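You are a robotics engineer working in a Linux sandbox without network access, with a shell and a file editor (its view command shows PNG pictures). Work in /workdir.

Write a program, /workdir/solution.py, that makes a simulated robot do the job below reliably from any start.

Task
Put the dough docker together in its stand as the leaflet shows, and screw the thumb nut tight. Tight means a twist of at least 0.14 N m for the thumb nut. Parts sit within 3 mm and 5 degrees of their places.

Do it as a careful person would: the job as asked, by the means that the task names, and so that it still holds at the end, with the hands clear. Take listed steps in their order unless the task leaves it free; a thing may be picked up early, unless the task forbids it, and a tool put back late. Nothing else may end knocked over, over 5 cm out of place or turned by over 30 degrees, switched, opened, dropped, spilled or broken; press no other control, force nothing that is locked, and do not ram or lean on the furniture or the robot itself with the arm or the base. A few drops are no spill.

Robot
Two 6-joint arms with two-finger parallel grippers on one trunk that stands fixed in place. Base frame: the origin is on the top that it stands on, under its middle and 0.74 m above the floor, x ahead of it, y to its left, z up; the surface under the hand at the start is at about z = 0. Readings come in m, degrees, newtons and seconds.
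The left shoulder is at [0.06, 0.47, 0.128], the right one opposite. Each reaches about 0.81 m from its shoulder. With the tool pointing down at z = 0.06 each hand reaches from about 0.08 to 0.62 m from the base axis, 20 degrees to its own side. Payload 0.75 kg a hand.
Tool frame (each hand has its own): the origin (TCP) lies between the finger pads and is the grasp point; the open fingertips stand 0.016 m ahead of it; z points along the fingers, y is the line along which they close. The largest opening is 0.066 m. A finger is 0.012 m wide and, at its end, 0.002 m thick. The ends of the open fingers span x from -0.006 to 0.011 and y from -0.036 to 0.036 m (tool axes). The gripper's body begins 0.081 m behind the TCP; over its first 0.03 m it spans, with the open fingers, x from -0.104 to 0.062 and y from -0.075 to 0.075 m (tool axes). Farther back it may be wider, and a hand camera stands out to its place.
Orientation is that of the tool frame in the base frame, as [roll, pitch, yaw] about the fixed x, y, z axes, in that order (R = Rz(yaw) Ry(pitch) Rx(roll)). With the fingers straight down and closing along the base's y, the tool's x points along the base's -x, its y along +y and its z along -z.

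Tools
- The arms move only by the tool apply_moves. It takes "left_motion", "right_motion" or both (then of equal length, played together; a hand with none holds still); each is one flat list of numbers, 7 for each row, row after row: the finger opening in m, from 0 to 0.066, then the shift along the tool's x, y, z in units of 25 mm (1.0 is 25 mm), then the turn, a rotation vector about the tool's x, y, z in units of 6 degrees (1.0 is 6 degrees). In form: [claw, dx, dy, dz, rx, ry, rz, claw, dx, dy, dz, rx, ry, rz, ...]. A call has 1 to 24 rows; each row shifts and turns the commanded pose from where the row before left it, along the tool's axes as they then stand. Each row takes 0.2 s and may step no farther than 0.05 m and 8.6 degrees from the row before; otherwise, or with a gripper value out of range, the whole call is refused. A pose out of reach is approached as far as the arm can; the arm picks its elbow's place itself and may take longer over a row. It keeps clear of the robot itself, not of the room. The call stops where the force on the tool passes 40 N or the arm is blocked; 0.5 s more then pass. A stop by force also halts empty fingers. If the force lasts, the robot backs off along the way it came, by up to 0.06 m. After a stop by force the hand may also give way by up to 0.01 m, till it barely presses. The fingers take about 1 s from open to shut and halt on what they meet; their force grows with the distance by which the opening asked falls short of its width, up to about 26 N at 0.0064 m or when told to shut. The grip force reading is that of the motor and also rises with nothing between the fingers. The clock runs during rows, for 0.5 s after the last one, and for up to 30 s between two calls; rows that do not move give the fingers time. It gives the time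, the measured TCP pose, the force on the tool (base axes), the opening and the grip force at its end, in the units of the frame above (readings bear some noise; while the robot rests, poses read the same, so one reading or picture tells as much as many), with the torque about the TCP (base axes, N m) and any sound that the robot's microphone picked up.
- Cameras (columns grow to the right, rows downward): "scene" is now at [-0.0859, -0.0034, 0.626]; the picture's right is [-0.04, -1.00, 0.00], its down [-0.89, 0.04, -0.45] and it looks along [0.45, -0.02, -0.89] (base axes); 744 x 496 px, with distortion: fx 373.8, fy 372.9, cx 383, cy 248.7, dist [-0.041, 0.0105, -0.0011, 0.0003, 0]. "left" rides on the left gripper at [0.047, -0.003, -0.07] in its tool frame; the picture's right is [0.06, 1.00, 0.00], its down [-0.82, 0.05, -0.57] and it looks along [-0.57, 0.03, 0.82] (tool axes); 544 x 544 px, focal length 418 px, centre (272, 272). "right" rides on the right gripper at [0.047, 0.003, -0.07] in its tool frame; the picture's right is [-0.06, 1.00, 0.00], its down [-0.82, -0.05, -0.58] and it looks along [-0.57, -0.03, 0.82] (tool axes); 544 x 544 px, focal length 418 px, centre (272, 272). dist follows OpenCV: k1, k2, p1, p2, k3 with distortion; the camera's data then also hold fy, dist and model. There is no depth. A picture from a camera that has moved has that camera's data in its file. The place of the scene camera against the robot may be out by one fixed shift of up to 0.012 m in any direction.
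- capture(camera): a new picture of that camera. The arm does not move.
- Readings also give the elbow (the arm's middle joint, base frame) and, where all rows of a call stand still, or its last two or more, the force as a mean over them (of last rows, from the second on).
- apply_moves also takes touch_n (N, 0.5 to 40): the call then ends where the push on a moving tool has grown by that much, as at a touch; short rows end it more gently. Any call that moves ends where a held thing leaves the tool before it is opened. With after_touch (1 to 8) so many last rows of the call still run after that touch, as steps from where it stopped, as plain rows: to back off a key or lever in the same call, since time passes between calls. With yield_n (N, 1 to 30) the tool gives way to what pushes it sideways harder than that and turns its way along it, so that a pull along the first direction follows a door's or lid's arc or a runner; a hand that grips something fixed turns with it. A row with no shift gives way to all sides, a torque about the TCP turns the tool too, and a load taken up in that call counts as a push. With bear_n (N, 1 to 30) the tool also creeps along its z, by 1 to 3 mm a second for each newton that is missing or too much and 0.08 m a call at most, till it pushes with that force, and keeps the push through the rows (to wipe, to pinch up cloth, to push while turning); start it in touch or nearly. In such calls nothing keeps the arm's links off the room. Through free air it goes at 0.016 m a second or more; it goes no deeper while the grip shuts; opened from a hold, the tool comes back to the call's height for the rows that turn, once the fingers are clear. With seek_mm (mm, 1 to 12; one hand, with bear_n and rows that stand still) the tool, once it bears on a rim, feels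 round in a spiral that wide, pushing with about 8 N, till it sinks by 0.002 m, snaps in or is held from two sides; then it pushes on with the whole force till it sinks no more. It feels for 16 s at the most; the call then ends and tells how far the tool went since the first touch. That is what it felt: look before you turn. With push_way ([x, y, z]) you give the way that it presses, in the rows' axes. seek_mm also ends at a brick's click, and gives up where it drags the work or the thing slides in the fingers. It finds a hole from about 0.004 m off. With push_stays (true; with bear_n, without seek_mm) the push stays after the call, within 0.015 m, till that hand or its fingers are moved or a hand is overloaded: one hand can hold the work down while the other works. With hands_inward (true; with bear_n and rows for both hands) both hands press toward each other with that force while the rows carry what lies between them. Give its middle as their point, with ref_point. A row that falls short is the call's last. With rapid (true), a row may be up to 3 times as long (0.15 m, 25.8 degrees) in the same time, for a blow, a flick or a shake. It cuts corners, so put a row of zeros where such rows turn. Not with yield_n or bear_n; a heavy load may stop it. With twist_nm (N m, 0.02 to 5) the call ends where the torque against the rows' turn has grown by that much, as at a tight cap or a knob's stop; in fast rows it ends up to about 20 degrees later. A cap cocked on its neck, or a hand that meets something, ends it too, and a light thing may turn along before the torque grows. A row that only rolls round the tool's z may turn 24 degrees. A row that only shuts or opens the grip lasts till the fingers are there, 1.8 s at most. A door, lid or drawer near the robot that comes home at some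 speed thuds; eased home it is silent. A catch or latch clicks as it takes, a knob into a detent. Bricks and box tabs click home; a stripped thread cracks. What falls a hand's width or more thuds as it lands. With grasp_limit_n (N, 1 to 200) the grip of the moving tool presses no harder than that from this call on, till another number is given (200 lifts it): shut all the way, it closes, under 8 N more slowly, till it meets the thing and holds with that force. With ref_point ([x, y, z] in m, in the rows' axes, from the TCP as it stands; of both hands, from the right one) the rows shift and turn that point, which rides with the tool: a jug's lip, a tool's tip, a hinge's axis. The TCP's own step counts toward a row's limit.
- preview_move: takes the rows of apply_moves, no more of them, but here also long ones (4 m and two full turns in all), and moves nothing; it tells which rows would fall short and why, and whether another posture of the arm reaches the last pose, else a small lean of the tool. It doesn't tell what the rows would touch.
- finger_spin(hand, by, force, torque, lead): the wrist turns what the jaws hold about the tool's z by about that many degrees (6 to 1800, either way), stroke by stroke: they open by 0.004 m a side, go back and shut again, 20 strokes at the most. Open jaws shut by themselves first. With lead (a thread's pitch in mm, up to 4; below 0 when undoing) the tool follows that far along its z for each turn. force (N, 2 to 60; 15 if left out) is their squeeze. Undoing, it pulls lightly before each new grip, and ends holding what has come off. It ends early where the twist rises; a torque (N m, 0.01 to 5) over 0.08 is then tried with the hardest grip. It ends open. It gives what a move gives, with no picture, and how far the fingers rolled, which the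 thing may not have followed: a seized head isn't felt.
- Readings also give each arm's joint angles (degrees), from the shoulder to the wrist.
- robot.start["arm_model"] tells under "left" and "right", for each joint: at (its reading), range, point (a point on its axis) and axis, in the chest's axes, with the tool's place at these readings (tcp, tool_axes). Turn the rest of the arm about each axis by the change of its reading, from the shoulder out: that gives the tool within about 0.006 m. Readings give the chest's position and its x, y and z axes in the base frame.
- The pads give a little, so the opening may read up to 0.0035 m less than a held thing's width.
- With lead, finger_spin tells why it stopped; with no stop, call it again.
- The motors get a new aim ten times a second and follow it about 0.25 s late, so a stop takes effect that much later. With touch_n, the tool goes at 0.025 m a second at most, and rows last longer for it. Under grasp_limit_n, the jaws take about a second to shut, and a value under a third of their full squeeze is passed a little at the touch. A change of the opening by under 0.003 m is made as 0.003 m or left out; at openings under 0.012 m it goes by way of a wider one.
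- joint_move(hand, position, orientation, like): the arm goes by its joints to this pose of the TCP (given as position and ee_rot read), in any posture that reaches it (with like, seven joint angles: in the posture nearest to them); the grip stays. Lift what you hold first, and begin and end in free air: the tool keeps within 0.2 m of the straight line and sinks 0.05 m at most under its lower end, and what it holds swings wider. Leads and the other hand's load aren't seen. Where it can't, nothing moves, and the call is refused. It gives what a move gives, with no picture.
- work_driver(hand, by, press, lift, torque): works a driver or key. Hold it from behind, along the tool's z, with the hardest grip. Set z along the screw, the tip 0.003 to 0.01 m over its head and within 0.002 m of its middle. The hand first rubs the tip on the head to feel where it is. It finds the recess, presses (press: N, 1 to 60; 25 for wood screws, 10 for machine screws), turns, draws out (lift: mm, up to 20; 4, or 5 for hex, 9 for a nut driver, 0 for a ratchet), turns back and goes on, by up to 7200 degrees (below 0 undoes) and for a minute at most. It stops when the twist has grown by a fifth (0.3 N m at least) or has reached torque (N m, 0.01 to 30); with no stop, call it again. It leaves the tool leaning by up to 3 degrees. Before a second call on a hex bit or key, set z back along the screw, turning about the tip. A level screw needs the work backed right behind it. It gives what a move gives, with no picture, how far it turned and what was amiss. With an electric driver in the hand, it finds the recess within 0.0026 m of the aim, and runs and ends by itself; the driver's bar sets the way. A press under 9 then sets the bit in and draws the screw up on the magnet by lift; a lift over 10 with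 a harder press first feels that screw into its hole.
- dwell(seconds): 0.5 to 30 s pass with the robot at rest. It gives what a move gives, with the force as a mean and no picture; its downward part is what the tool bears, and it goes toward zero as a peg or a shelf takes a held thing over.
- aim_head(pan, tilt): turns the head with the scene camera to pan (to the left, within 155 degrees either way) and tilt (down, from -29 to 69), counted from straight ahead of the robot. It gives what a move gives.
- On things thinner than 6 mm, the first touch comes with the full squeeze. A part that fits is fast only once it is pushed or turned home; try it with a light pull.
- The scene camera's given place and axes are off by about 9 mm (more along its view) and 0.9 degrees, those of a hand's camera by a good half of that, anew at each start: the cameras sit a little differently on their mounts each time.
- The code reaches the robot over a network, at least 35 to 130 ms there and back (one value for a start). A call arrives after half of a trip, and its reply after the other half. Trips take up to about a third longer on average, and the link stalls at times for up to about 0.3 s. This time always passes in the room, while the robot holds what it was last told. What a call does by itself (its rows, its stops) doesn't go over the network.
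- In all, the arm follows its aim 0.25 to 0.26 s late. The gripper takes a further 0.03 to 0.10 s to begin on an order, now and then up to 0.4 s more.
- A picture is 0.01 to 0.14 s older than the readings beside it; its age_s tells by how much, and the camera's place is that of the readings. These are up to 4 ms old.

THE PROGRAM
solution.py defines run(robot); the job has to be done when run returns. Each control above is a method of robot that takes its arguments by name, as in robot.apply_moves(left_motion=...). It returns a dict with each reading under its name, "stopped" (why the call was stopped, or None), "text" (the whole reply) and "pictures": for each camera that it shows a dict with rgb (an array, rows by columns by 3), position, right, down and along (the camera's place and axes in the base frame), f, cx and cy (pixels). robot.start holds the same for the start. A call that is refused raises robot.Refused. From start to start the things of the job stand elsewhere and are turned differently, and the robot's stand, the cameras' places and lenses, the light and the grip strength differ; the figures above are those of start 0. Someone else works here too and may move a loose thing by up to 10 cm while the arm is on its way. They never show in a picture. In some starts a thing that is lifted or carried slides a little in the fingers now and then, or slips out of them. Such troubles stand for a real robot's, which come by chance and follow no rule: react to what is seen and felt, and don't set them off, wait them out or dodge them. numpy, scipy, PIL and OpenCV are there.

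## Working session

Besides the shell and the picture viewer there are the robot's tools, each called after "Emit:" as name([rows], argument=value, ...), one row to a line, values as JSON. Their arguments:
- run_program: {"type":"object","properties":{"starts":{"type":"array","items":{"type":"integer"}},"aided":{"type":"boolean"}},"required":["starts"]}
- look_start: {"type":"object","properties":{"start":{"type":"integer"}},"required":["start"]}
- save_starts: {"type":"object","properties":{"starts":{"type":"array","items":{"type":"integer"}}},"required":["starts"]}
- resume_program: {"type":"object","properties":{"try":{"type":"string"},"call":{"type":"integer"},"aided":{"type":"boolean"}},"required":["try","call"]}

Start 0 reads:
time_s: 0.0
left_position: [0.2632, 0.1218, 0.3063]
left_ee_rot: [179.4, -0.3, 179.9]
left_contact_force: [-0.6, 0.1, 0.4]
left_ft_torque: [0.07, 0.0, 0.0]
left_finger_gap: 0.0659
left_finger_force: 0.0
left_joint angles: [59.7, 12.3, 0.0, 58.8, 0.0, 109.7, 59.6]
left_elbow: [0.1209, 0.365, 0.409]
right_position: [0.3288, -0.1305, 0.282]
right_ee_rot: [-179.6, -0.5, -179.9]
right_contact_force: [-0.1, 0.0, 0.7]
right_ft_torque: [-0.04, -0.01, 0.03]
right_finger_gap: 0.0659
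right_finger_force: 0.0
right_joint angles: [51.6, 17.7, 0.0, 55.7, 0.2, 107.3, 51.5]
right_elbow: [0.1519, -0.354, 0.3959]
chest position: [0.0002, 0.0001, 0.1279]
chest axes: [[1.0, 0.0004, 0.0], [-0.0004, 1.0, 0.0], [0.0, 0.0, 1.0]]
head pan, tilt: [-2.6, 63.1]
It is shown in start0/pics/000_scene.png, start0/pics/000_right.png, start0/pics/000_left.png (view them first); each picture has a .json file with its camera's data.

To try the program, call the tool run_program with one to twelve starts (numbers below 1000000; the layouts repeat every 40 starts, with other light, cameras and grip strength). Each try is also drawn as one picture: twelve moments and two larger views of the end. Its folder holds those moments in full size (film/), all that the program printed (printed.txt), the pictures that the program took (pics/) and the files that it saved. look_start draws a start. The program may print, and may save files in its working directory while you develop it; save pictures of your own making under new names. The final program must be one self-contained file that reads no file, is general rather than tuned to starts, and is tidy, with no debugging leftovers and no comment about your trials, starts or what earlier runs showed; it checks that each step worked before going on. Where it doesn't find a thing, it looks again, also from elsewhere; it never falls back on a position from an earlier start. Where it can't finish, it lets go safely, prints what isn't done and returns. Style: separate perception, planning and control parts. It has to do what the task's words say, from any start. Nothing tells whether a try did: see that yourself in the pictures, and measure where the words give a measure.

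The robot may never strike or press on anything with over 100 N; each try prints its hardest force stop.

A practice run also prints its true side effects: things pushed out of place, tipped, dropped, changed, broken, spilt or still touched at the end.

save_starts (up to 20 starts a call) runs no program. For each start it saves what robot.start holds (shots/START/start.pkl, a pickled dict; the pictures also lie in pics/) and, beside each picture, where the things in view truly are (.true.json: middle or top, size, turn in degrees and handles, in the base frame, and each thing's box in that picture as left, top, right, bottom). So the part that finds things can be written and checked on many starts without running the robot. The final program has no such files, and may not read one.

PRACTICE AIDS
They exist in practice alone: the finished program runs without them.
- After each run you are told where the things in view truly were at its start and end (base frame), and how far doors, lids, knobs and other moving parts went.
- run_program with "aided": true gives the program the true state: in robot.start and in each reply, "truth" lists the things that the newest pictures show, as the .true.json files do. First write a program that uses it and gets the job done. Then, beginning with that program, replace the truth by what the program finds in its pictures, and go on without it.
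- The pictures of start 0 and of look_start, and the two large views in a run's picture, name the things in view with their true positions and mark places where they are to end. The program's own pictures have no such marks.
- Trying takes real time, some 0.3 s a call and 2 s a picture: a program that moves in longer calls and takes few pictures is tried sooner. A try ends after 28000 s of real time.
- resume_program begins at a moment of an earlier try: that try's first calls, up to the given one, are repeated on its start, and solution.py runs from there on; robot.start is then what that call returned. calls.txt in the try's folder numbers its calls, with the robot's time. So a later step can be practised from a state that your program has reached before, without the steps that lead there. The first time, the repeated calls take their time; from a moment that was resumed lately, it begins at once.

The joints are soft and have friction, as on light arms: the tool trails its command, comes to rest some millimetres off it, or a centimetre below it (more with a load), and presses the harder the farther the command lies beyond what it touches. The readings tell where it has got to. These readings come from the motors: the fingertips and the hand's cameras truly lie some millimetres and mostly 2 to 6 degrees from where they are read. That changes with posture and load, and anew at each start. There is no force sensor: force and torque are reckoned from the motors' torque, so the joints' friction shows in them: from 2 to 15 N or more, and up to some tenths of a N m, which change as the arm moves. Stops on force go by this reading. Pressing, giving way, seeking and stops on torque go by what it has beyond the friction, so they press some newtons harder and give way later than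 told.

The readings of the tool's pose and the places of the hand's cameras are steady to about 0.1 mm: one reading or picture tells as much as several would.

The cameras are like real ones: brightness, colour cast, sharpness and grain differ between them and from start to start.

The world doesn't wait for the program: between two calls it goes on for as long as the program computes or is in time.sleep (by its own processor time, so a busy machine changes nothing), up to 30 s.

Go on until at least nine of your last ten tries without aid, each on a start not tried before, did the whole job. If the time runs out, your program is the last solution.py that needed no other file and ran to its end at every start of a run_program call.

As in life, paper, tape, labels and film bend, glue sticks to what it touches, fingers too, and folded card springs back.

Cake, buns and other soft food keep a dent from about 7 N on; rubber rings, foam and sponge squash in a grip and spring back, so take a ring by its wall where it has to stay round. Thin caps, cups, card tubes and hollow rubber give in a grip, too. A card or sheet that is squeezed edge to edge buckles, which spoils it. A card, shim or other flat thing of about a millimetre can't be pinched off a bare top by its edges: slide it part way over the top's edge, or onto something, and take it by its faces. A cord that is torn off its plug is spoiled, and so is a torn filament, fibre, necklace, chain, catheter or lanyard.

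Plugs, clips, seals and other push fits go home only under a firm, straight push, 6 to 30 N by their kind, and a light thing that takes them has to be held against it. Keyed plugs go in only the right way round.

```bash
cd /workdir && ls -laR . | head -50 && cat start0/pics/*.json && nproc && free -g && python3 -c "import cv2, numpy, scipy; print(cv2.__version__, numpy.__version__, scipy.__version__)"
```

```text
.:
total 16
drwxr-xr-x  4 agent agent 4096 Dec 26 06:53 .
drwxr-xr-x 22 root  root  4096 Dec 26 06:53 ..
drwxr-xr-x  2 agent agent 4096 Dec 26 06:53 pics
drwxr-xr-x  3 agent agent 4096 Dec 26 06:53 start0

./pics:
total 8
drwxr-xr-x 2 agent agent 4096 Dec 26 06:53 .
drwxr-xr-x 4 agent agent 4096 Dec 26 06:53 ..

./start0:
total 12
drwxr-xr-x 3 agent agent 4096 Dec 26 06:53 .
drwxr-xr-x 4 agent agent 4096 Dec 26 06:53 ..
drwxr-xr-x 2 agent agent 4096 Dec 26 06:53 pics

./start0/pics:
total 1212
drwxr-xr-x 2 agent agent   4096 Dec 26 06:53 .
drwxr-xr-x 3 agent agent   4096 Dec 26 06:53 ..
-rw-r--r-- 1 agent agent    197 Jan  1  1970 000_left.json
-rw-r--r-- 1 agent agent 415333 Jan  1  1970 000_left.png
-rw-r--r-- 1 agent agent    200 Jan  1  1970 000_right.json
-rw-r--r-- 1 agent agent 352038 Jan  1  1970 000_right.png
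-rw-r--r-- 1 agent agent    275 Jan  1  1970 000_scene.json
-rw-r--r-- 1 agent agent 449968 Jan  1  1970 000_scene.png
{"position": [0.2162, 0.1186, 0.3764], "right": [-0.0591, 0.9982, 0.0111], "down": [0.8205, 0.0423, 0.5701], "along": [0.5686, 0.0428, -0.8215], "f": 418.1, "cx": 272.0, "cy": 272.0, "age_s": 0.02}{"position": [0.2817, -0.1279, 0.3516], "right": [0.0571, 0.9983, -0.0074], "down": [0.822, -0.0428, 0.5679], "along": [0.5666, -0.0385, -0.8231], "f": 418.1, "cx": 272.0, "cy": 272.0, "age_s": 0.027}{"position": [-0.0859, -0.0034, 0.626], "right": [-0.045, -0.999, 0.0], "down": [-0.8909, 0.0401, -0.4525], "along": [0.452, -0.0204, -0.8918], "f": 373.8, "cx": 383.0, "cy": 248.7, "fy": 372.9, "dist": [-0.041, 0.0105, -0.0011, 0.0003, 0], "model": "radial", "age_s": 0.025}2
               total        used        free      shared  buff/cache   available
Mem:               3           0           3           0           0           3
Swap:              0           0           0
4.12.0 2.3.5 1.16.1
```

View /workdir/start0/pics/000_scene.png

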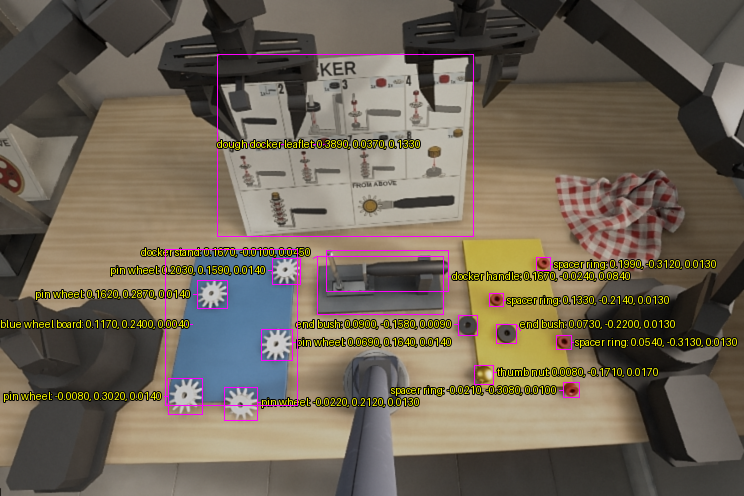

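View /workdir/start0/pics/000_right.png

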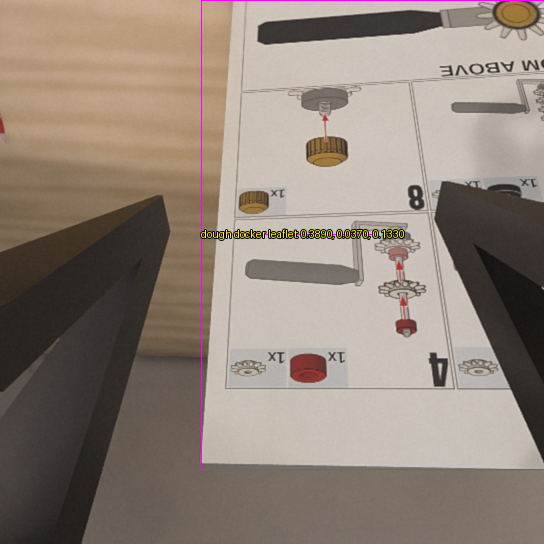

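View /workdir/start0/pics/000_left.png

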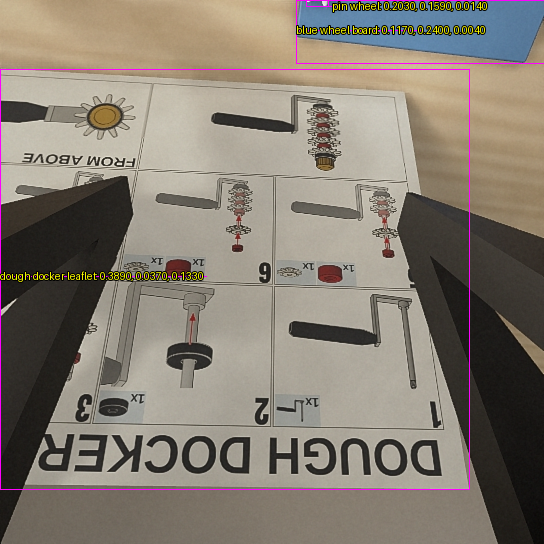

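Emit:
save_starts(starts=[0,1,2,3,4,5,6,7,8,9,10,11,12,13,14,15,16,17,18,19])

```text
shots/0: start.pkl, pics/000_scene.true.json, pics/000_right.true.json, pics/000_left.true.json
shots/1: start.pkl, pics/000_scene.true.json, pics/000_right.true.json, pics/000_left.true.json
shots/2: start.pkl, pics/000_scene.true.json, pics/000_right.true.json, pics/000_left.true.json
shots/3: start.pkl, pics/000_scene.true.json, pics/000_right.true.json, pics/000_left.true.json
shots/4: start.pkl, pics/000_scene.true.json, pics/000_right.true.json, pics/000_left.true.json
shots/5: start.pkl, pics/000_scene.true.json, pics/000_right.true.json, pics/000_left.true.json
shots/6: start.pkl, pics/000_scene.true.json, pics/000_right.true.json, pics/000_left.true.json
shots/7: start.pkl, pics/000_scene.true.json, pics/000_right.true.json, pics/000_left.true.json
shots/8: start.pkl, pics/000_scene.true.json, pics/000_right.true.json, pics/000_left.true.json
shots/9: start.pkl, pics/000_scene.true.json, pics/000_right.true.json, pics/000_left.true.json
shots/10: start.pkl, pics/000_scene.true.json, pics/000_right.true.json, pics/000_left.true.json
shots/11: start.pkl, pics/000_scene.true.json, pics/000_right.true.json, pics/000_left.true.json
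shots/12: start.pkl, pics/000_scene.true.json, pics/000_right.true.json, pics/000_left.true.json
shots/13: start.pkl, pics/000_scene.true.json, pics/000_right.true.json, pics/000_left.true.json
shots/14: start.pkl, pics/000_scene.true.json, pics/000_right.true.json, pics/000_left.true.json
shots/15: start.pkl, pics/000_scene.true.json, pics/000_right.true.json, pics/000_left.true.json
shots/16: start.pkl, pics/000_scene.true.json, pics/000_right.true.json, pics/000_left.true.json
shots/17: start.pkl, pics/000_scene.true.json, pics/000_right.true.json, pics/000_left.true.json
shots/18: start.pkl, pics/000_scene.true.json, pics/000_right.true.json, pics/000_left.true.json
shots/19: start.pkl, pics/000_scene.true.json, pics/000_right.true.json, pics/000_left.true.json
```

```bash
cd /workdir && ls -R shots/0 && cat shots/0/pics/000_scene.true.json && python3 -c "
import pickle
d=pickle.load(open('shots/0/start.pkl','rb'))
for k,v in d.items():
    if k=='pictures':
        for c,p in v.items(): print(c,{a:(b.shape if hasattr(b,'shape') and b.ndim==3 else b) for a,b in p.items()})
    else: print(k,':',v)
"
```

```text
shots/0:
pics
start.pkl

shots/0/pics:
000_left.json
000_left.png
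000_left.true.json
000_right.json
000_right.png
000_right.true.json
000_scene.json
000_scene.png
000_scene.true.json
{"time_s": 0.0, "things": [{"name": "end bush", "centre": [0.09, -0.158, 0.009], "size": [0.032, 0.03, 0.009], "yaw": 36.0, "tilt": 20, "foot_top_z": [-0.002, 0.021], "box": [458, 315, 477, 335]}, {"name": "pin wheel", "centre": [-0.022, 0.212, 0.013], "size": [0.052, 0.052, 0.012], "yaw": 72.0, "tilt": 27, "foot_top_z": [-0.008, 0.033], "box": [224, 387, 257, 420]}, {"name": "spacer ring", "centre": [0.133, -0.214, 0.013], "size": [0.021, 0.02, 0.01], "yaw": -12.0, "tilt": 0, "foot_top_z": [0.008, 0.018], "box": [489, 293, 503, 306]}, {"name": "pin wheel", "centre": [-0.008, 0.302, 0.014], "size": [0.052, 0.052, 0.012], "yaw": 21.0, "tilt": 0, "foot_top_z": [0.008, 0.02], "box": [168, 378, 202, 414]}, {"name": "spacer ring", "centre": [0.054, -0.313, 0.013], "size": [0.021, 0.02, 0.01], "yaw": -81.0, "tilt": 0, "foot_top_z": [0.008, 0.018], "box": [556, 335, 571, 349]}, {"name": "pin wheel", "centre": [0.069, 0.164, 0.014], "size": [0.052, 0.052, 0.012], "yaw": 89.0, "tilt": 0, "foot_top_z": [0.008, 0.02], "box": [261, 329, 292, 360]}, {"name": "spacer ring", "centre": [0.199, -0.312, 0.013], "size": [0.021, 0.02, 0.01], "yaw": 81.0, "tilt": 0, "foot_top_z": [0.008, 0.018], "box": [536, 257, 550, 270]}, {"name": "pin wheel", "centre": [0.162, 0.287, 0.014], "size": [0.052, 0.052, 0.012], "yaw": -90.0, "tilt": 0, "foot_top_z": [0.008, 0.02], "box": [197, 280, 227, 308]}, {"name": "spacer ring", "centre": [-0.021, -0.308, 0.01], "size": [0.021, 0.02, 0.01], "yaw": -62.0, "tilt": 45, "foot_top_z": [-0.003, 0.024], "box": [563, 382, 579, 397]}, {"name": "pin wheel", "centre": [0.203, 0.159, 0.014], "size": [0.052, 0.052, 0.012], "yaw": -170.0, "tilt": 0, "foot_top_z":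 [0.008, 0.02], "box": [272, 258, 300, 284]}, {"name": "end bush", "centre": [0.073, -0.22, 0.013], "size": [0.032, 0.03, 0.009], "yaw": 73.0, "tilt": 0, "foot_top_z": [0.008, 0.017], "box": [496, 324, 516, 343]}, {"name": "thumb nut", "centre": [0.008, -0.171, 0.017], "size": [0.026, 0.026, 0.017], "yaw": -114.0, "tilt": 0, "foot_top_z": [0.008, 0.025], "box": [474, 365, 493, 384]}, {"name": "dough docker leaflet", "centre": [0.389, 0.037, 0.133], "size": [0.42, 0.193, 0.265], "yaw": -87.0, "tilt": 0, "foot_top_z": [0.0, 0.265], "box": [217, 54, 473, 236]}, {"name": "docker handle", "centre": [0.167, -0.024, 0.084], "size": [0.193, 0.024, 0.143], "yaw": -90.0, "tilt": 0, "foot_top_z": [0.012, 0.155], "box": [326, 250, 448, 291]}, {"name": "docker stand", "centre": [0.167, -0.01, 0.045], "size": [0.22, 0.09, 0.089], "yaw": -90.0, "tilt": 0, "foot_top_z": [0.0, 0.089], "box": [317, 256, 443, 314]}, {"name": "blue wheel board", "centre": [0.117, 0.24, 0.004], "size": [0.19, 0.27, 0.008], "yaw": -90.0, "tilt": 0, "foot_top_z": [0.0, 0.008], "box": [165, 249, 297, 405]}]}stopped : None
text : time_s: 0.0
left_position: [0.2632, 0.1218, 0.3063]
left_ee_rot: [179.4, -0.3, 179.9]
left_contact_force: [-0.6, 0.1, 0.4]
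left_ft_torque: [0.07, 0.0, 0.0]
left_finger_gap: 0.0659
left_finger_force: 0.0
left_joint angles: [59.7, 12.3, 0.0, 58.8, 0.0, 109.7, 59.6]
left_elbow: [0.1209, 0.365, 0.409]
right_position: [0.3288, -0.1305, 0.282]
right_ee_rot: [-179.6, -0.5, -179.9]
right_contact_force: [-0.1, 0.0, 0.7]
right_ft_torque: [-0.04, -0.01, 0.03]
right_finger_gap: 0.0659
right_finger_force: 0.0
right_joint angles: [51.6, 17.7, 0.0, 55.7, 0.2, 107.3, 51.5]
right_elbow: [0.1519, -0.354, 0.3959]
chest position: [0.0002, 0.0001, 0.1279]
chest axes: [[1.0, 0.0004, 0.0], [-0.0004, 1.0, 0.0], [0.0, 0.0, 1.0]]
head pan, tilt: [-2.6, 63.1]
time_s : 0.0
left_position : [0.2632, 0.1218, 0.3063]
left_ee_rot : [179.4, -0.3, 179.9]
left_contact_force : [-0.6, 0.1, 0.4]
left_ft_torque : [0.07, 0.0, 0.0]
left_finger_gap : 0.0659
left_finger_force : 0.0
left_joint angles : [59.7, 12.3, 0.0, 58.8, 0.0, 109.7, 59.6]
left_elbow : [0.1209, 0.365, 0.409]
right_position : [0.3288, -0.1305, 0.282]
right_ee_rot : [-179.6, -0.5, -179.9]
right_contact_force : [-0.1, 0.0, 0.7]
right_ft_torque : [-0.04, -0.01, 0.03]
right_finger_gap : 0.0659
right_finger_force : 0.0
right_joint angles : [51.6, 17.7, 0.0, 55.7, 0.2, 107.3, 51.5]
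right_elbow : [0.1519, -0.354, 0.3959]
chest position : [0.0002, 0.0001, 0.1279]
chest axes : [[1.0, 0.0004, 0.0], [-0.0004, 1.0, 0.0], [0.0, 0.0, 1.0]]
head pan, tilt : [-2.6, 63.1]
scene {'position': array([-0.0859, -0.0034,  0.626 ]), 'right': array([-0.045, -0.999,  0.   ]), 'down': array([-0.8909,  0.0401, -0.4525]), 'along': array([ 0.452 , -0.0204, -0.8918]), 'f': 373.8, 'cx': 383.0, 'cy': 248.7, 'fy': 372.9, 'dist': array([-0.041 ,  0.0105, -0.0011,  0.0003,  0.    ]), 'model': 'radial', 'age_s': 0.025, 'rgb': (496, 744, 3)}
right {'position': array([ 0.2817, -0.1279,  0.3516]), 'right': array([ 0.0571,  0.9983, -0.0074]), 'down': array([ 0.822 , -0.0428,  0.5679]), 'along': array([ 0.5666, -0.0385, -0.8231]), 'f': 418.1, 'cx': 272.0, 'cy': 272.0, 'age_s': 0.027, 'rgb': (544, 544, 3)}
left {'position': array([0.2162, 0.1186, 0.3764]), 'right': array([-0.0591,  0.9982,  0.0111]), 'down': array([0.8205, 0.0423, 0.5701]), 'along': array([ 0.5686,  0.0428, -0.8215]), 'f': 418.1, 'cx': 272.0, 'cy': 272.0, 'age_s': 0.02, 'rgb': (544, 544, 3)}
arm_model : {'left': {'at': [59.72, 12.27, 0.0, 58.77, 0.03, 109.66, 59.6], 'range': [[-175.0, 175.0], [-104.0, 70.0], [0.0, 0.0], [2.0, 178.0], [-175.0, 175.0], [-105.0, 126.0], [-175.0, 175.0]], 'point': [[0.06, 0.47, -0.048], [0.06, 0.47, 0.0], [0.06, 0.47, 0.0], [0.1215, 0.3647, 0.2805], [0.2169, 0.2014, 0.3455], [0.2646, 0.1197, 0.378], [0.2639, 0.1208, 0.2733]], 'axis': [[0.0, 0.0, -1.0], [0.8635, 0.5043, 0.0], [0.0, 0.0, 0.0], [0.8635, 0.5043, 0.0], [-0.4769, 0.8167, -0.3249], [0.8636, 0.5041, -0.0004], [0.0065, -0.0104, 0.9999]], 'slides': [False, False, False, False, False, False, False], 'tcp': [0.2633, 0.1218, 0.1783], 'tool_axes': [[-1.0, 0.0013, 0.0058], [0.0014, 0.9999, 0.0104], [-0.0057, 0.0104, -0.9999]]}, 'right':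 {'at': [51.57, 17.66, 0.0, 55.73, 0.16, 107.26, 51.47], 'range': [[-175.0, 175.0], [-104.0, 70.0], [0.0, 0.0], [2.0, 178.0], [-175.0, 175.0], [-105.0, 126.0], [-175.0, 175.0]], 'point': [[0.06, -0.47, -0.048], [0.06, -0.47, 0.0], [0.06, -0.47, 0.0], [0.1518, -0.3543, 0.2678], [0.2709, -0.2041, 0.325], [0.3305, -0.1291, 0.3536], [0.3295, -0.1298, 0.2489]], 'axis': [[0.0, 0.0, 1.0], [-0.7834, 0.6215, 0.0], [0.0, 0.0, 0.0], [-0.7834, 0.6215, 0.0], [0.5956, 0.7507, 0.2859], [-0.7839, 0.6209, 0.0026], [-0.009, -0.0072, -0.9999]], 'slides': [False, False, False, False, False, False, False], 'tcp': [0.3288, -0.1305, 0.1539], 'tool_axes': [[-1.0, -0.0017, 0.0082], [-0.0018, 1.0, -0.0072], [-0.0082, -0.0072, -0.9999]]}}
```

```bash
cd /workdir && mkdir -p view && python3 -c "
import pickle,cv2,numpy as np
for g in range(0,20,4):
    ims=[]
    for s in range(g,g+4):
        d=pickle.load(open(f'shots/{s}/start.pkl','rb'))
        im=d['pictures']['scene']['rgb'][:,:,::-1].copy()
        cv2.putText(im,str(s),(10,30),0,1,(0,255,0),2)
        print(s,im.shape)
        im=cv2.resize(im,(744,496))
        ims.append(im)
    cv2.imwrite(f'view/scenes{g}.png',np.vstack([np.hstack(ims[:2]),np.hstack(ims[2:])]))
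"
```

```text
0 (496, 744, 3)
1 (496, 744, 3)
2 (496, 744, 3)
3 (496, 744, 3)
4 (496, 744, 3)
5 (496, 744, 3)
6 (496, 744, 3)
7 (496, 744, 3)
8 (496, 744, 3)
9 (496, 744, 3)
10 (496, 744, 3)
11 (496, 744, 3)
12 (496, 744, 3)
13 (496, 744, 3)
14 (496, 744, 3)
15 (496, 744, 3)
16 (496, 744, 3)
17 (496, 744, 3)
18 (496, 744, 3)
19 (496, 744, 3)
```

View /workdir/view/scenes0.png

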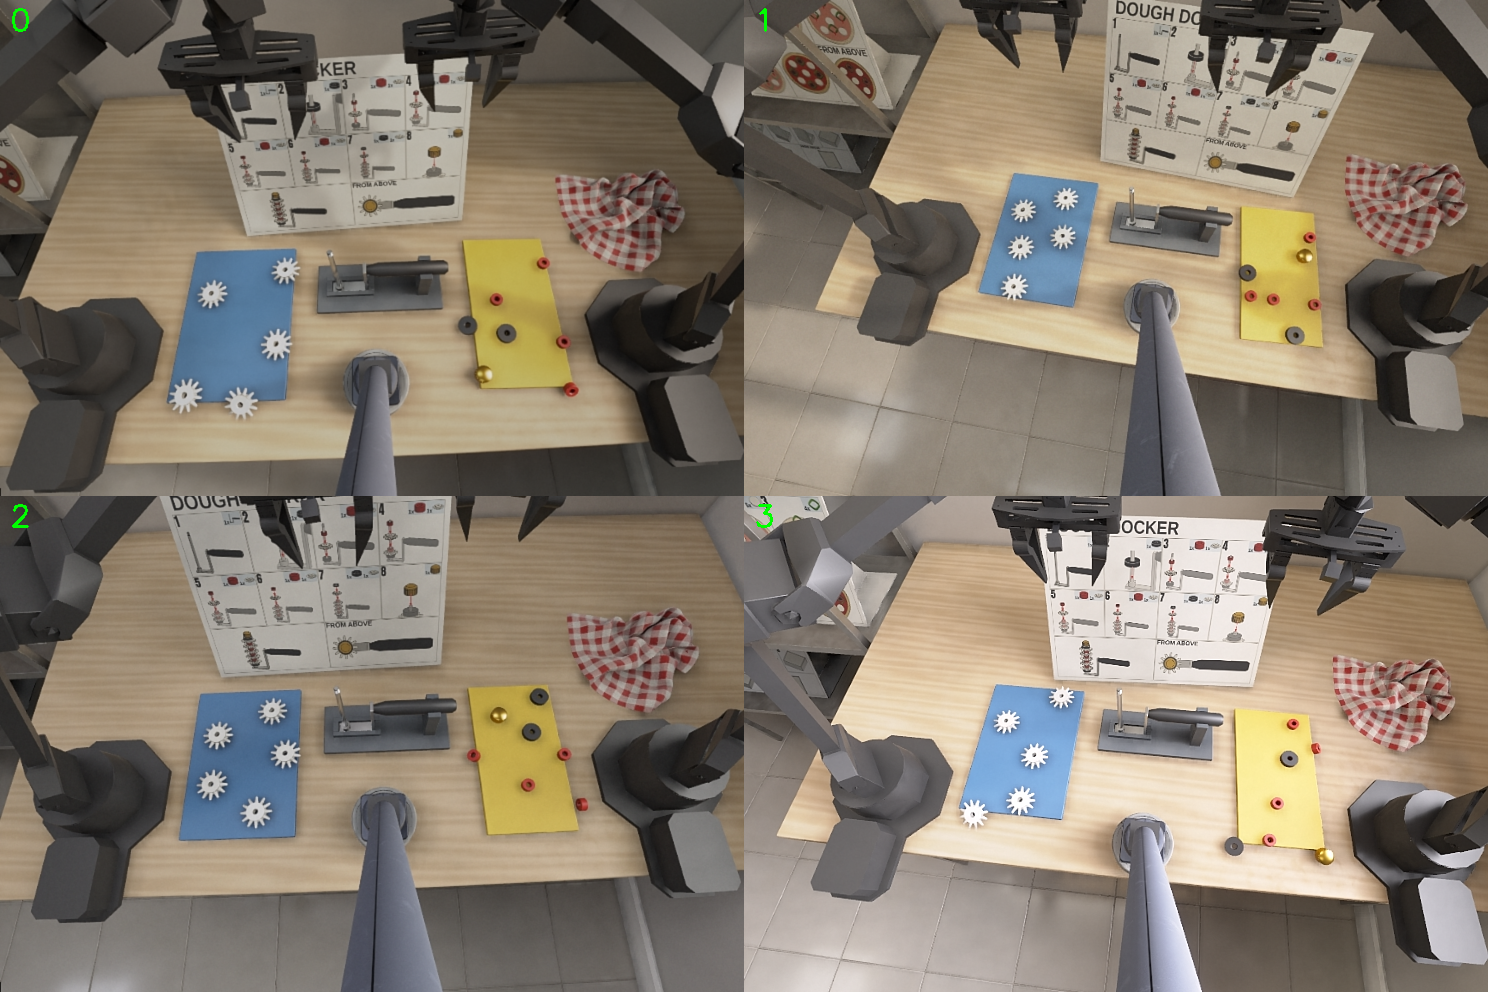

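View /workdir/view/scenes4.png

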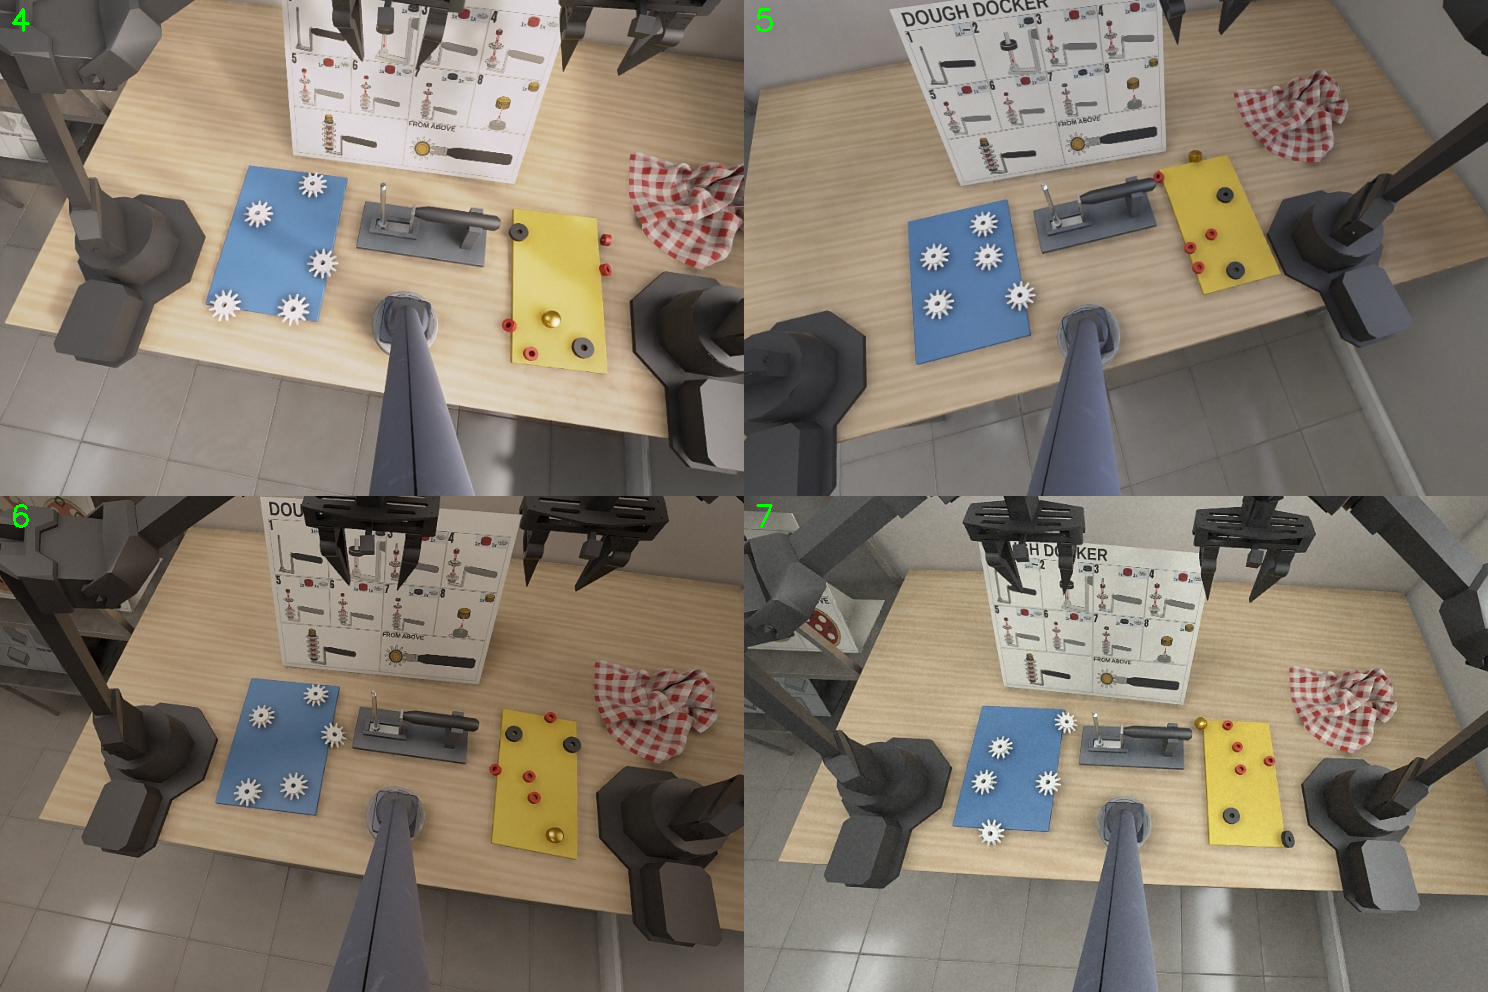

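View /workdir/view/scenes8.png

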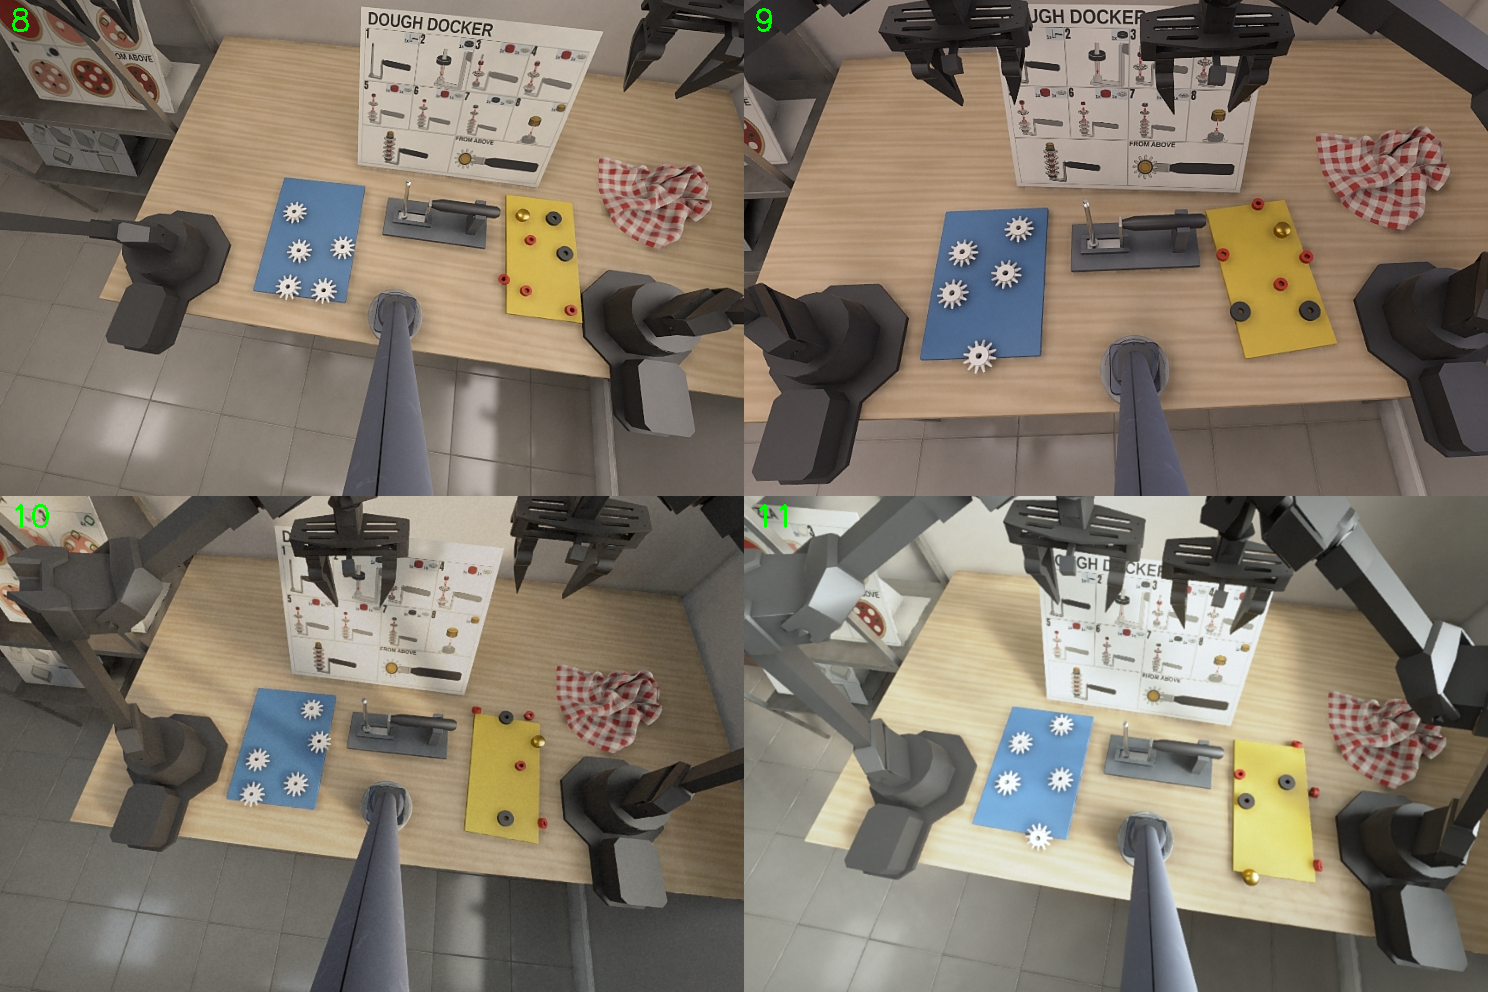

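Emit:
save_starts(starts=[20,21,22,23,24,25,26,27,28,29,30,31,32,33,34,35,36,37,38,39])

```text
shots/20: start.pkl, pics/000_scene.true.json, pics/000_right.true.json, pics/000_left.true.json
shots/21: start.pkl, pics/000_scene.true.json, pics/000_right.true.json, pics/000_left.true.json
shots/22: start.pkl, pics/000_scene.true.json, pics/000_right.true.json, pics/000_left.true.json
shots/23: start.pkl, pics/000_scene.true.json, pics/000_right.true.json, pics/000_left.true.json
shots/24: start.pkl, pics/000_scene.true.json, pics/000_right.true.json, pics/000_left.true.json
shots/25: start.pkl, pics/000_scene.true.json, pics/000_right.true.json, pics/000_left.true.json
shots/26: start.pkl, pics/000_scene.true.json, pics/000_right.true.json, pics/000_left.true.json
shots/27: start.pkl, pics/000_scene.true.json, pics/000_right.true.json, pics/000_left.true.json
shots/28: start.pkl, pics/000_scene.true.json, pics/000_right.true.json, pics/000_left.true.json
shots/29: start.pkl, pics/000_scene.true.json, pics/000_right.true.json, pics/000_left.true.json
shots/30: start.pkl, pics/000_scene.true.json, pics/000_right.true.json, pics/000_left.true.json
shots/31: start.pkl, pics/000_scene.true.json, pics/000_right.true.json, pics/000_left.true.json
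shots/32: start.pkl, pics/000_scene.true.json, pics/000_right.true.json, pics/000_left.true.json
shots/33: start.pkl, pics/000_scene.true.json, pics/000_right.true.json, pics/000_left.true.json
shots/34: start.pkl, pics/000_scene.true.json, pics/000_right.true.json, pics/000_left.true.json
shots/35: start.pkl, pics/000_scene.true.json, pics/000_right.true.json, pics/000_left.true.json
shots/36: start.pkl, pics/000_scene.true.json, pics/000_right.true.json, pics/000_left.true.json
shots/37: start.pkl, pics/000_scene.true.json, pics/000_right.true.json, pics/000_left.true.json
shots/38: start.pkl, pics/000_scene.true.json, pics/000_right.true.json, pics/000_left.true.json
shots/39: start.pkl, pics/000_scene.true.json, pics/000_right.true.json, pics/000_left.true.json
```

```bash
cd /workdir && python3 -c "
import json,pickle,collections
import numpy as np
for s in range(40):
    t=json.load(open(f'shots/{s}/pics/000_scene.true.json'))['things']
    c=collections.Counter(x['name'] for x in t)
    h=[x for x in t if x['name']=='docker handle'][0]
    l=[x for x in t if 'leaflet' in x['name']][0]
    til=[(x['name'].split()[-1][:2],x['tilt']) for x in t if x['tilt']>2]
    print(s,c['pin wheel'],c['spacer ring'],c['end bush'],c['thumb nut'],h['centre'],h['yaw'],h['size'][2],'leaf',l['centre'][:2],l['yaw'],til)
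"
```

```text
0 5 4 2 1 [0.167, -0.024, 0.084] -90.0 0.143 leaf [0.389, 0.037] -87.0 [('bu', 20), ('wh', 27), ('ri', 45)]
1 5 4 2 1 [0.167, -0.024, 0.084] -90.0 0.143 leaf [0.388, -0.065] -94.0 []
2 5 4 2 1 [0.167, -0.025, 0.084] -90.0 0.143 leaf [0.387, 0.092] -89.0 [('ri', 90), ('ri', 35)]
3 5 4 2 1 [0.217, -0.025, 0.084] -90.0 0.143 leaf [0.434, 0.01] -87.0 [('ri', 44), ('wh', 23), ('bu', 19), ('nu', 23)]
4 5 4 2 1 [0.167, -0.025, 0.084] -90.0 0.143 leaf [0.389, 0.045] -90.0 [('ri', 40), ('ri', 33), ('ri', 90)]
5 5 4 2 1 [0.217, -0.075, 0.084] -90.0 0.143 leaf [0.441, -0.035] -93.0 [('ri', 36), ('nu', 25)]
6 5 4 2 1 [0.167, -0.025, 0.084] -90.0 0.143 leaf [0.391, 0.076] -88.0 [('ri', 41), ('wh', 22)]
7 5 4 2 1 [0.167, -0.024, 0.084] -90.0 0.143 leaf [0.388, 0.08] -94.0 [('wh', 22), ('wh', 23), ('bu', 32), ('nu', 30)]
8 5 4 2 1 [0.217, -0.074, 0.084] -90.0 0.143 leaf [0.438, -0.075] -90.0 [('ri', 37)]
9 5 4 2 1 [0.217, -0.024, 0.084] -90.0 0.143 leaf [0.432, -0.01] -95.0 []
10 5 4 2 1 [0.167, -0.024, 0.084] -90.0 0.143 leaf [0.39, 0.051] -92.0 [('ri', 37), ('ri', 37)]
11 5 4 2 1 [0.167, -0.024, 0.084] -90.0 0.143 leaf [0.375, 0.05] -91.0 [('wh', 26), ('ri', 43), ('ri', 44), ('ri', 90), ('nu', 29)]Traceback (most recent call last):
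  File "<string>", line 8, in <module>
    l=[x for x in t if 'leaflet' in x['name']][0]
      ~~~~~~~~~~~~~~~~~~~~~~~~~~~~~~~~~~~~~~~~^^^
IndexError: list index out of range
```

```bash
cd /workdir && python3 -c "
import json,pickle,collections
import numpy as np
P=collections.defaultdict(list)
for s in range(40):
    t=json.load(open(f'shots/{s}/pics/000_scene.true.json'))['things']
    c=collections.Counter(x['name'] for x in t)
    h=[x for x in t if x['name']=='docker handle'][0]
    l=([x for x in t if 'leaflet' in x['name']]+[dict(centre=[0,0],yaw=0)])[0]
    til=[(x['name'].split()[-1][:2],x['tilt']) for x in t if x['tilt']>2]
    for x in t: P[x['name']].append(x['centre'])
    d=pickle.load(open(f'shots/{s}/start.pkl','rb'))
    if s>=12: print(s,c['pin wheel'],c['spacer ring'],c['end bush'],c['thumb nut'],h['centre'][:2],h['yaw'],'leaf',l['centre'][:2],l['yaw'],til)
    P['L'].append(d['left_position']);P['R'].append(d['right_position']);P['cam'].append(d['pictures']['scene']['position']);P['chest'].append(d['chest position']);P['Lr'].append(np.abs(d['left_ee_rot']));P['Rr'].append(np.abs(d['right_ee_rot']))
    P['f'].append([d['pictures'][c]['f'] for c in ('scene','left','right')]); P['head'].append(d['head pan, tilt'])
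    P['sh'].append(d['arm_model']['left']['point'][1])
for k,v in P.items():
    v=np.array(v);print(k,len(v),v.min(0),v.max(0))
"
```

```text
Traceback (most recent call last):
  File "<string>", line 10, in <module>
    til=[(x['name'].split()[-1][:2],x['tilt']) for x in t if x['tilt']>2]
                                                             ~^^^^^^^^
KeyError: 'tilt'
```

```bash
cd /workdir && python3 -c "
import pickle,cv2,numpy as np
d=pickle.load(open('shots/8/start.pkl','rb'))
im=d['pictures']['scene']['rgb'][:,:,::-1]
cv2.imwrite('view/a.png',cv2.resize(im[0:260,345:615],None,fx=4,fy=4,interpolation=cv2.INTER_CUBIC))
"
```

```text
(no output)
```

View /workdir/view/a.png

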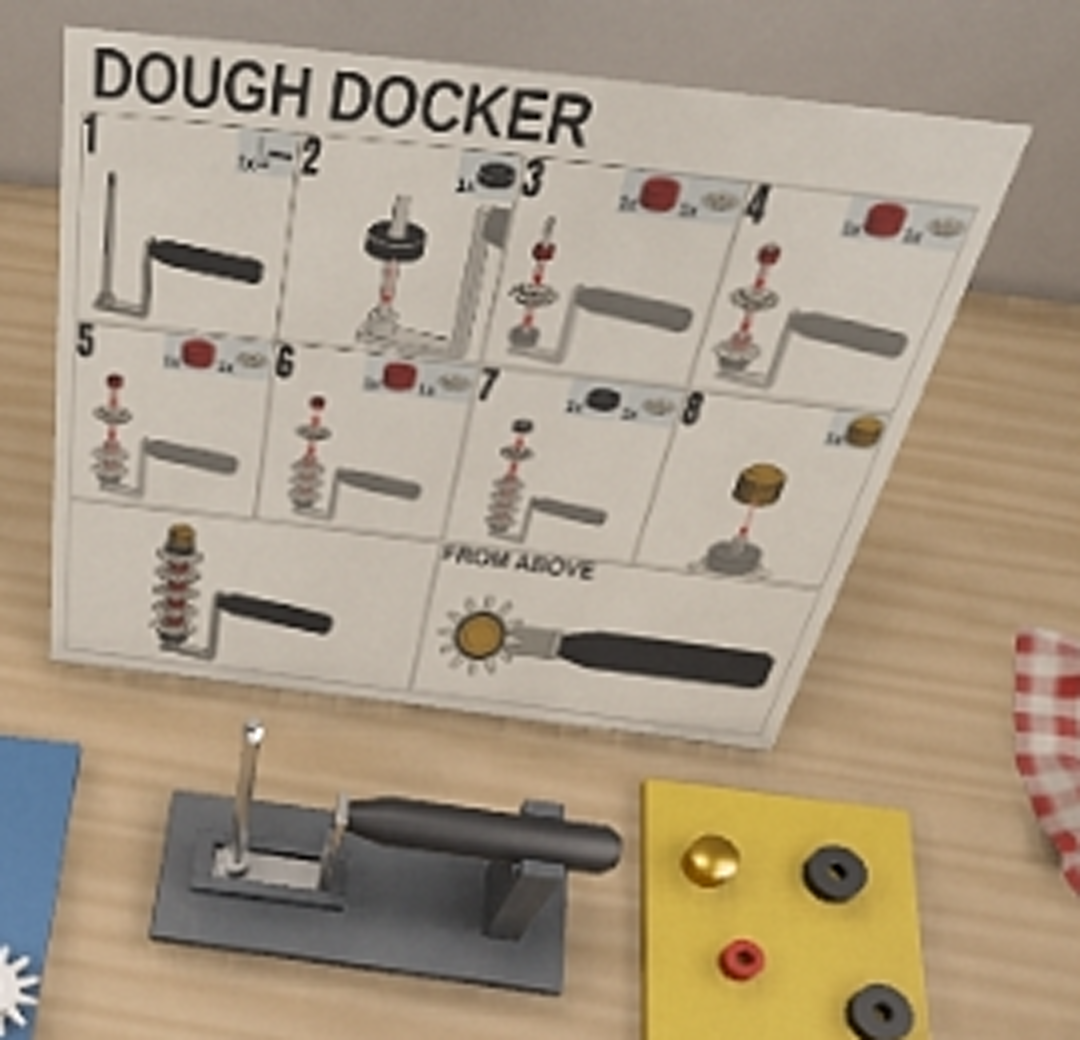

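```bash
cd /workdir && python3 -c "
import json,pickle,collections
import numpy as np
P=collections.defaultdict(list)
for s in range(40):
    t=json.load(open(f'shots/{s}/pics/000_scene.true.json'))['things']
    c=collections.Counter(x['name'] for x in t)
    h=[x for x in t if x['name']=='docker handle'][0]
    l=([x for x in t if 'leaflet' in x['name']]+[dict(centre=[0,0],yaw=0)])[0]
    til=[(x['name'].split()[-1][:2],x['tilt']) for x in t if x.get('tilt',0)>2]
    for x in t:
        if 'centre' in x: P[x['name']].append(x['centre'])
        if 'tilt' not in x: print('   ',x)
    d=pickle.load(open(f'shots/{s}/start.pkl','rb'))
    if s>=12: print(s,c['pin wheel'],c['spacer ring'],c['end bush'],c['thumb nut'],h['centre'][:2],h['yaw'],'leaf',l['centre'][:2],l['yaw'],til)
    P['L'].append(d['left_position']);P['R'].append(d['right_position']);P['cam'].append(d['pictures']['scene']['position']);P['chest'].append(d['chest position']);P['Lr'].append(np.abs(d['left_ee_rot']));P['Rr'].append(np.abs(d['right_ee_rot']))
    P['f'].append([d['pictures'][c]['f'] for c in ('scene','left','right')]); P['head'].append(d['head pan, tilt'])
    P['sh'].append(d['arm_model']['left']['point'][1])
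for k,v in P.items():
    v=np.array(v);print(k,len(v),v.min(0),v.max(0))
"
```

```text
    {'name': 'napkin', 'centre': [0.362, -0.571, 0.016], 'corners': [[0.249, -0.579, 0.005], [0.399, -0.674, 0.013], [0.46, -0.445, 0.001], [0.294, -0.442, 0.013]], 'top_z': 0.055, 'own_corners': [[0.403, -0.603, 0.001], [0.351, -0.662, 0.016], [0.258, -0.541, 0.001], [0.46, -0.445, 0.001]], 'lies_open': 0.34, 'box': [548, 134, 658, 220]}
12 5 4 2 1 [0.217, -0.074] -90.0 leaf [0, 0] 0 [('bu', 31), ('wh', 25), ('ri', 52), ('nu', 31)]
13 5 4 2 1 [0.167, -0.024] -90.0 leaf [0.395, 0.048] -95.0 [('ri', 44), ('bu', 21), ('nu', 90)]
14 5 4 2 1 [0.217, -0.024] -90.0 leaf [0.444, 0.069] -92.0 [('ri', 34), ('ri', 36), ('wh', 27)]
    {'name': 'napkin', 'centre': [0.312, -0.521, 0.016], 'corners': [[0.199, -0.529, 0.005], [0.349, -0.624, 0.013], [0.41, -0.395, 0.001], [0.244, -0.392, 0.013]], 'top_z': 0.055, 'own_corners': [[0.352, -0.553, 0.001], [0.3, -0.612, 0.016], [0.208, -0.491, 0.001], [0.41, -0.395, 0.001]], 'lies_open': 0.34, 'box': [481, 89, 594, 182]}
15 5 4 2 1 [0.167, -0.025] -90.0 leaf [0.384, 0.055] -91.0 [('ri', 36), ('wh', 24), ('bu', 31)]
16 5 4 2 1 [0.167, -0.025] -90.0 leaf [0.39, 0.117] -86.0 [('bu', 26), ('ri', 41), ('nu', 29)]
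17 5 4 2 1 [0.167, -0.024] -90.0 leaf [0.39, 0.049] -83.0 [('bu', 20)]
18 5 4 2 1 [0.167, -0.025] -90.0 leaf [0.381, 0.064] -86.0 [('ri', 37), ('ri', 90)]
19 5 4 2 1 [0.167, -0.025] -90.0 leaf [0.388, -0.005] -92.0 [('bu', 23)]
20 5 4 2 1 [0.217, -0.075] -90.0 leaf [0.435, -0.103] -85.0 [('ri', 36)]
21 5 4 2 1 [0.167, -0.024] -90.0 leaf [0.395, 0.081] -85.0 [('ri', 90)]
    {'name': 'napkin', 'centre': [0.362, -0.571, 0.016], 'corners': [[0.249, -0.579, 0.005], [0.399, -0.674, 0.013], [0.46, -0.445, 0.001], [0.294, -0.442, 0.013]], 'top_z': 0.055, 'own_corners': [[0.403, -0.603, 0.001], [0.351, -0.662, 0.016], [0.258, -0.541, 0.001], [0.46, -0.445, 0.001]], 'lies_open': 0.34, 'box': [584, 184, 695, 273]}
22 5 4 2 1 [0.217, -0.074] -90.0 leaf [0.445, -0.059] -96.0 [('bu', 25), ('wh', 22), ('bu', 28), ('nu', 25)]
23 5 4 2 1 [0.167, -0.025] -90.0 leaf [0.375, 0.036] -92.0 [('nu', 29)]
24 5 4 2 1 [0.217, -0.074] -90.0 leaf [0.435, 0.005] -91.0 [('nu', 27)]
25 5 4 2 1 [0.167, -0.024] -90.0 leaf [0.389, 0.087] -86.0 [('ri', 39), ('bu', 31)]
26 5 4 2 1 [0.167, -0.025] -90.0 leaf [0.393, 0.097] -95.0 [('bu', 21), ('ri', 45), ('ri', 41), ('ri', 37), ('nu', 33)]
27 5 4 2 1 [0.217, -0.074] -90.0 leaf [0.419, 0.024] -90.0 [('bu', 30), ('wh', 26), ('ri', 37), ('wh', 24), ('bu', 19)]
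28 5 4 2 1 [0.217, -0.074] -90.0 leaf [0.432, -0.066] -92.0 [('ri', 90), ('ri', 42), ('ri', 41)]
29 5 4 2 1 [0.167, -0.024] -90.0 leaf [0.389, 0.01] -88.0 [('ri', 34), ('bu', 25)]
30 5 4 2 1 [0.167, -0.025] -90.0 leaf [0.394, 0.079] -85.0 [('ri', 35), ('ri', 43)]
31 5 4 2 1 [0.167, -0.024] -90.0 leaf [0.365, 0.019] -89.0 [('bu', 20), ('ri', 90), ('bu', 19)]
32 5 4 2 1 [0.167, -0.025] -90.0 leaf [0.392, 0.003] -91.0 [('ri', 37)]
33 5 4 2 1 [0.217, -0.075] -90.0 leaf [0.438, -0.003] -87.0 [('bu', 27), ('ri', 37), ('ri', 36)]
34 5 4 2 1 [0.167, -0.024] -90.0 leaf [0.388, -0.004] -86.0 [('bu', 22)]
35 5 4 2 1 [0.217, -0.074] -90.0 leaf [0.437, -0.025] -87.0 [('bu', 31), ('wh', 27), ('ri', 36), ('ri', 42), ('nu', 90)]
36 5 4 2 1 [0.217, -0.074] -90.0 leaf [0.437, 0.034] -95.0 [('ri', 41), ('nu', 30)]
37 5 4 2 1 [0.217, 0.026] -90.0 leaf [0.445, 0.041] -83.0 [('ri', 25), ('ri', 35), ('bu', 23)]
38 5 4 2 1 [0.167, -0.025] -90.0 leaf [0.394, 0.06] -96.0 [('ri', 34), ('ri', 35), ('ri', 34)]
39 5 4 2 1 [0.217, -0.075] -90.0 leaf [0.446, -0.081] -92.0 [('wh', 20), ('ri', 44), ('ri', 42)]
end bush 80 [-0.036 -0.372  0.009] [ 0.284 -0.109  0.013]
pin wheel 200 [-0.027  0.088  0.011] [0.284 0.313 0.014]
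spacer ring 160 [-0.039 -0.372  0.005] [ 0.303 -0.109  0.013]
thumb nut 40 [-0.036 -0.374  0.013] [ 0.301 -0.156  0.017]
dough docker leaflet 39 [ 0.365 -0.103  0.133] [0.446 0.117 0.133]
docker handle 40 [ 0.167 -0.075  0.084] [0.217 0.026 0.084]
docker stand 39 [ 0.167 -0.06   0.045] [0.217 0.04  0.045]
blue wheel board 18 [0.1   0.19  0.004] [0.167 0.248 0.004]
L 40 [0.2592 0.0367 0.2773] [0.3971 0.4712 0.3261]
R 40 [ 0.2549 -0.3719  0.2811] [ 0.3683 -0.051   0.3715]
cam 40 [-0.1008 -0.0244  0.6159] [-0.0859  0.0179  0.626 ]
chest 40 [-0.0002 -0.0002  0.1278] [0.0002 0.0002 0.1283]
Lr 40 [179.3   0.3 179.9] [180.    0.7 180. ]
Rr 40 [179.4   0.2 179.7] [179.8   0.5 180. ]
f 40 [304.1 418.1 418.1] [410.4 418.1 418.1]
head 40 [-20.   63.1] [15.5 71.7]
sh 40 [0.06 0.47 0.  ] [0.06 0.47 0.  ]
yellow parts board 21 [ 0.096 -0.29   0.004] [ 0.178 -0.19   0.004]
napkin 3 [ 0.312 -0.571  0.016] [ 0.362 -0.521  0.016]
```

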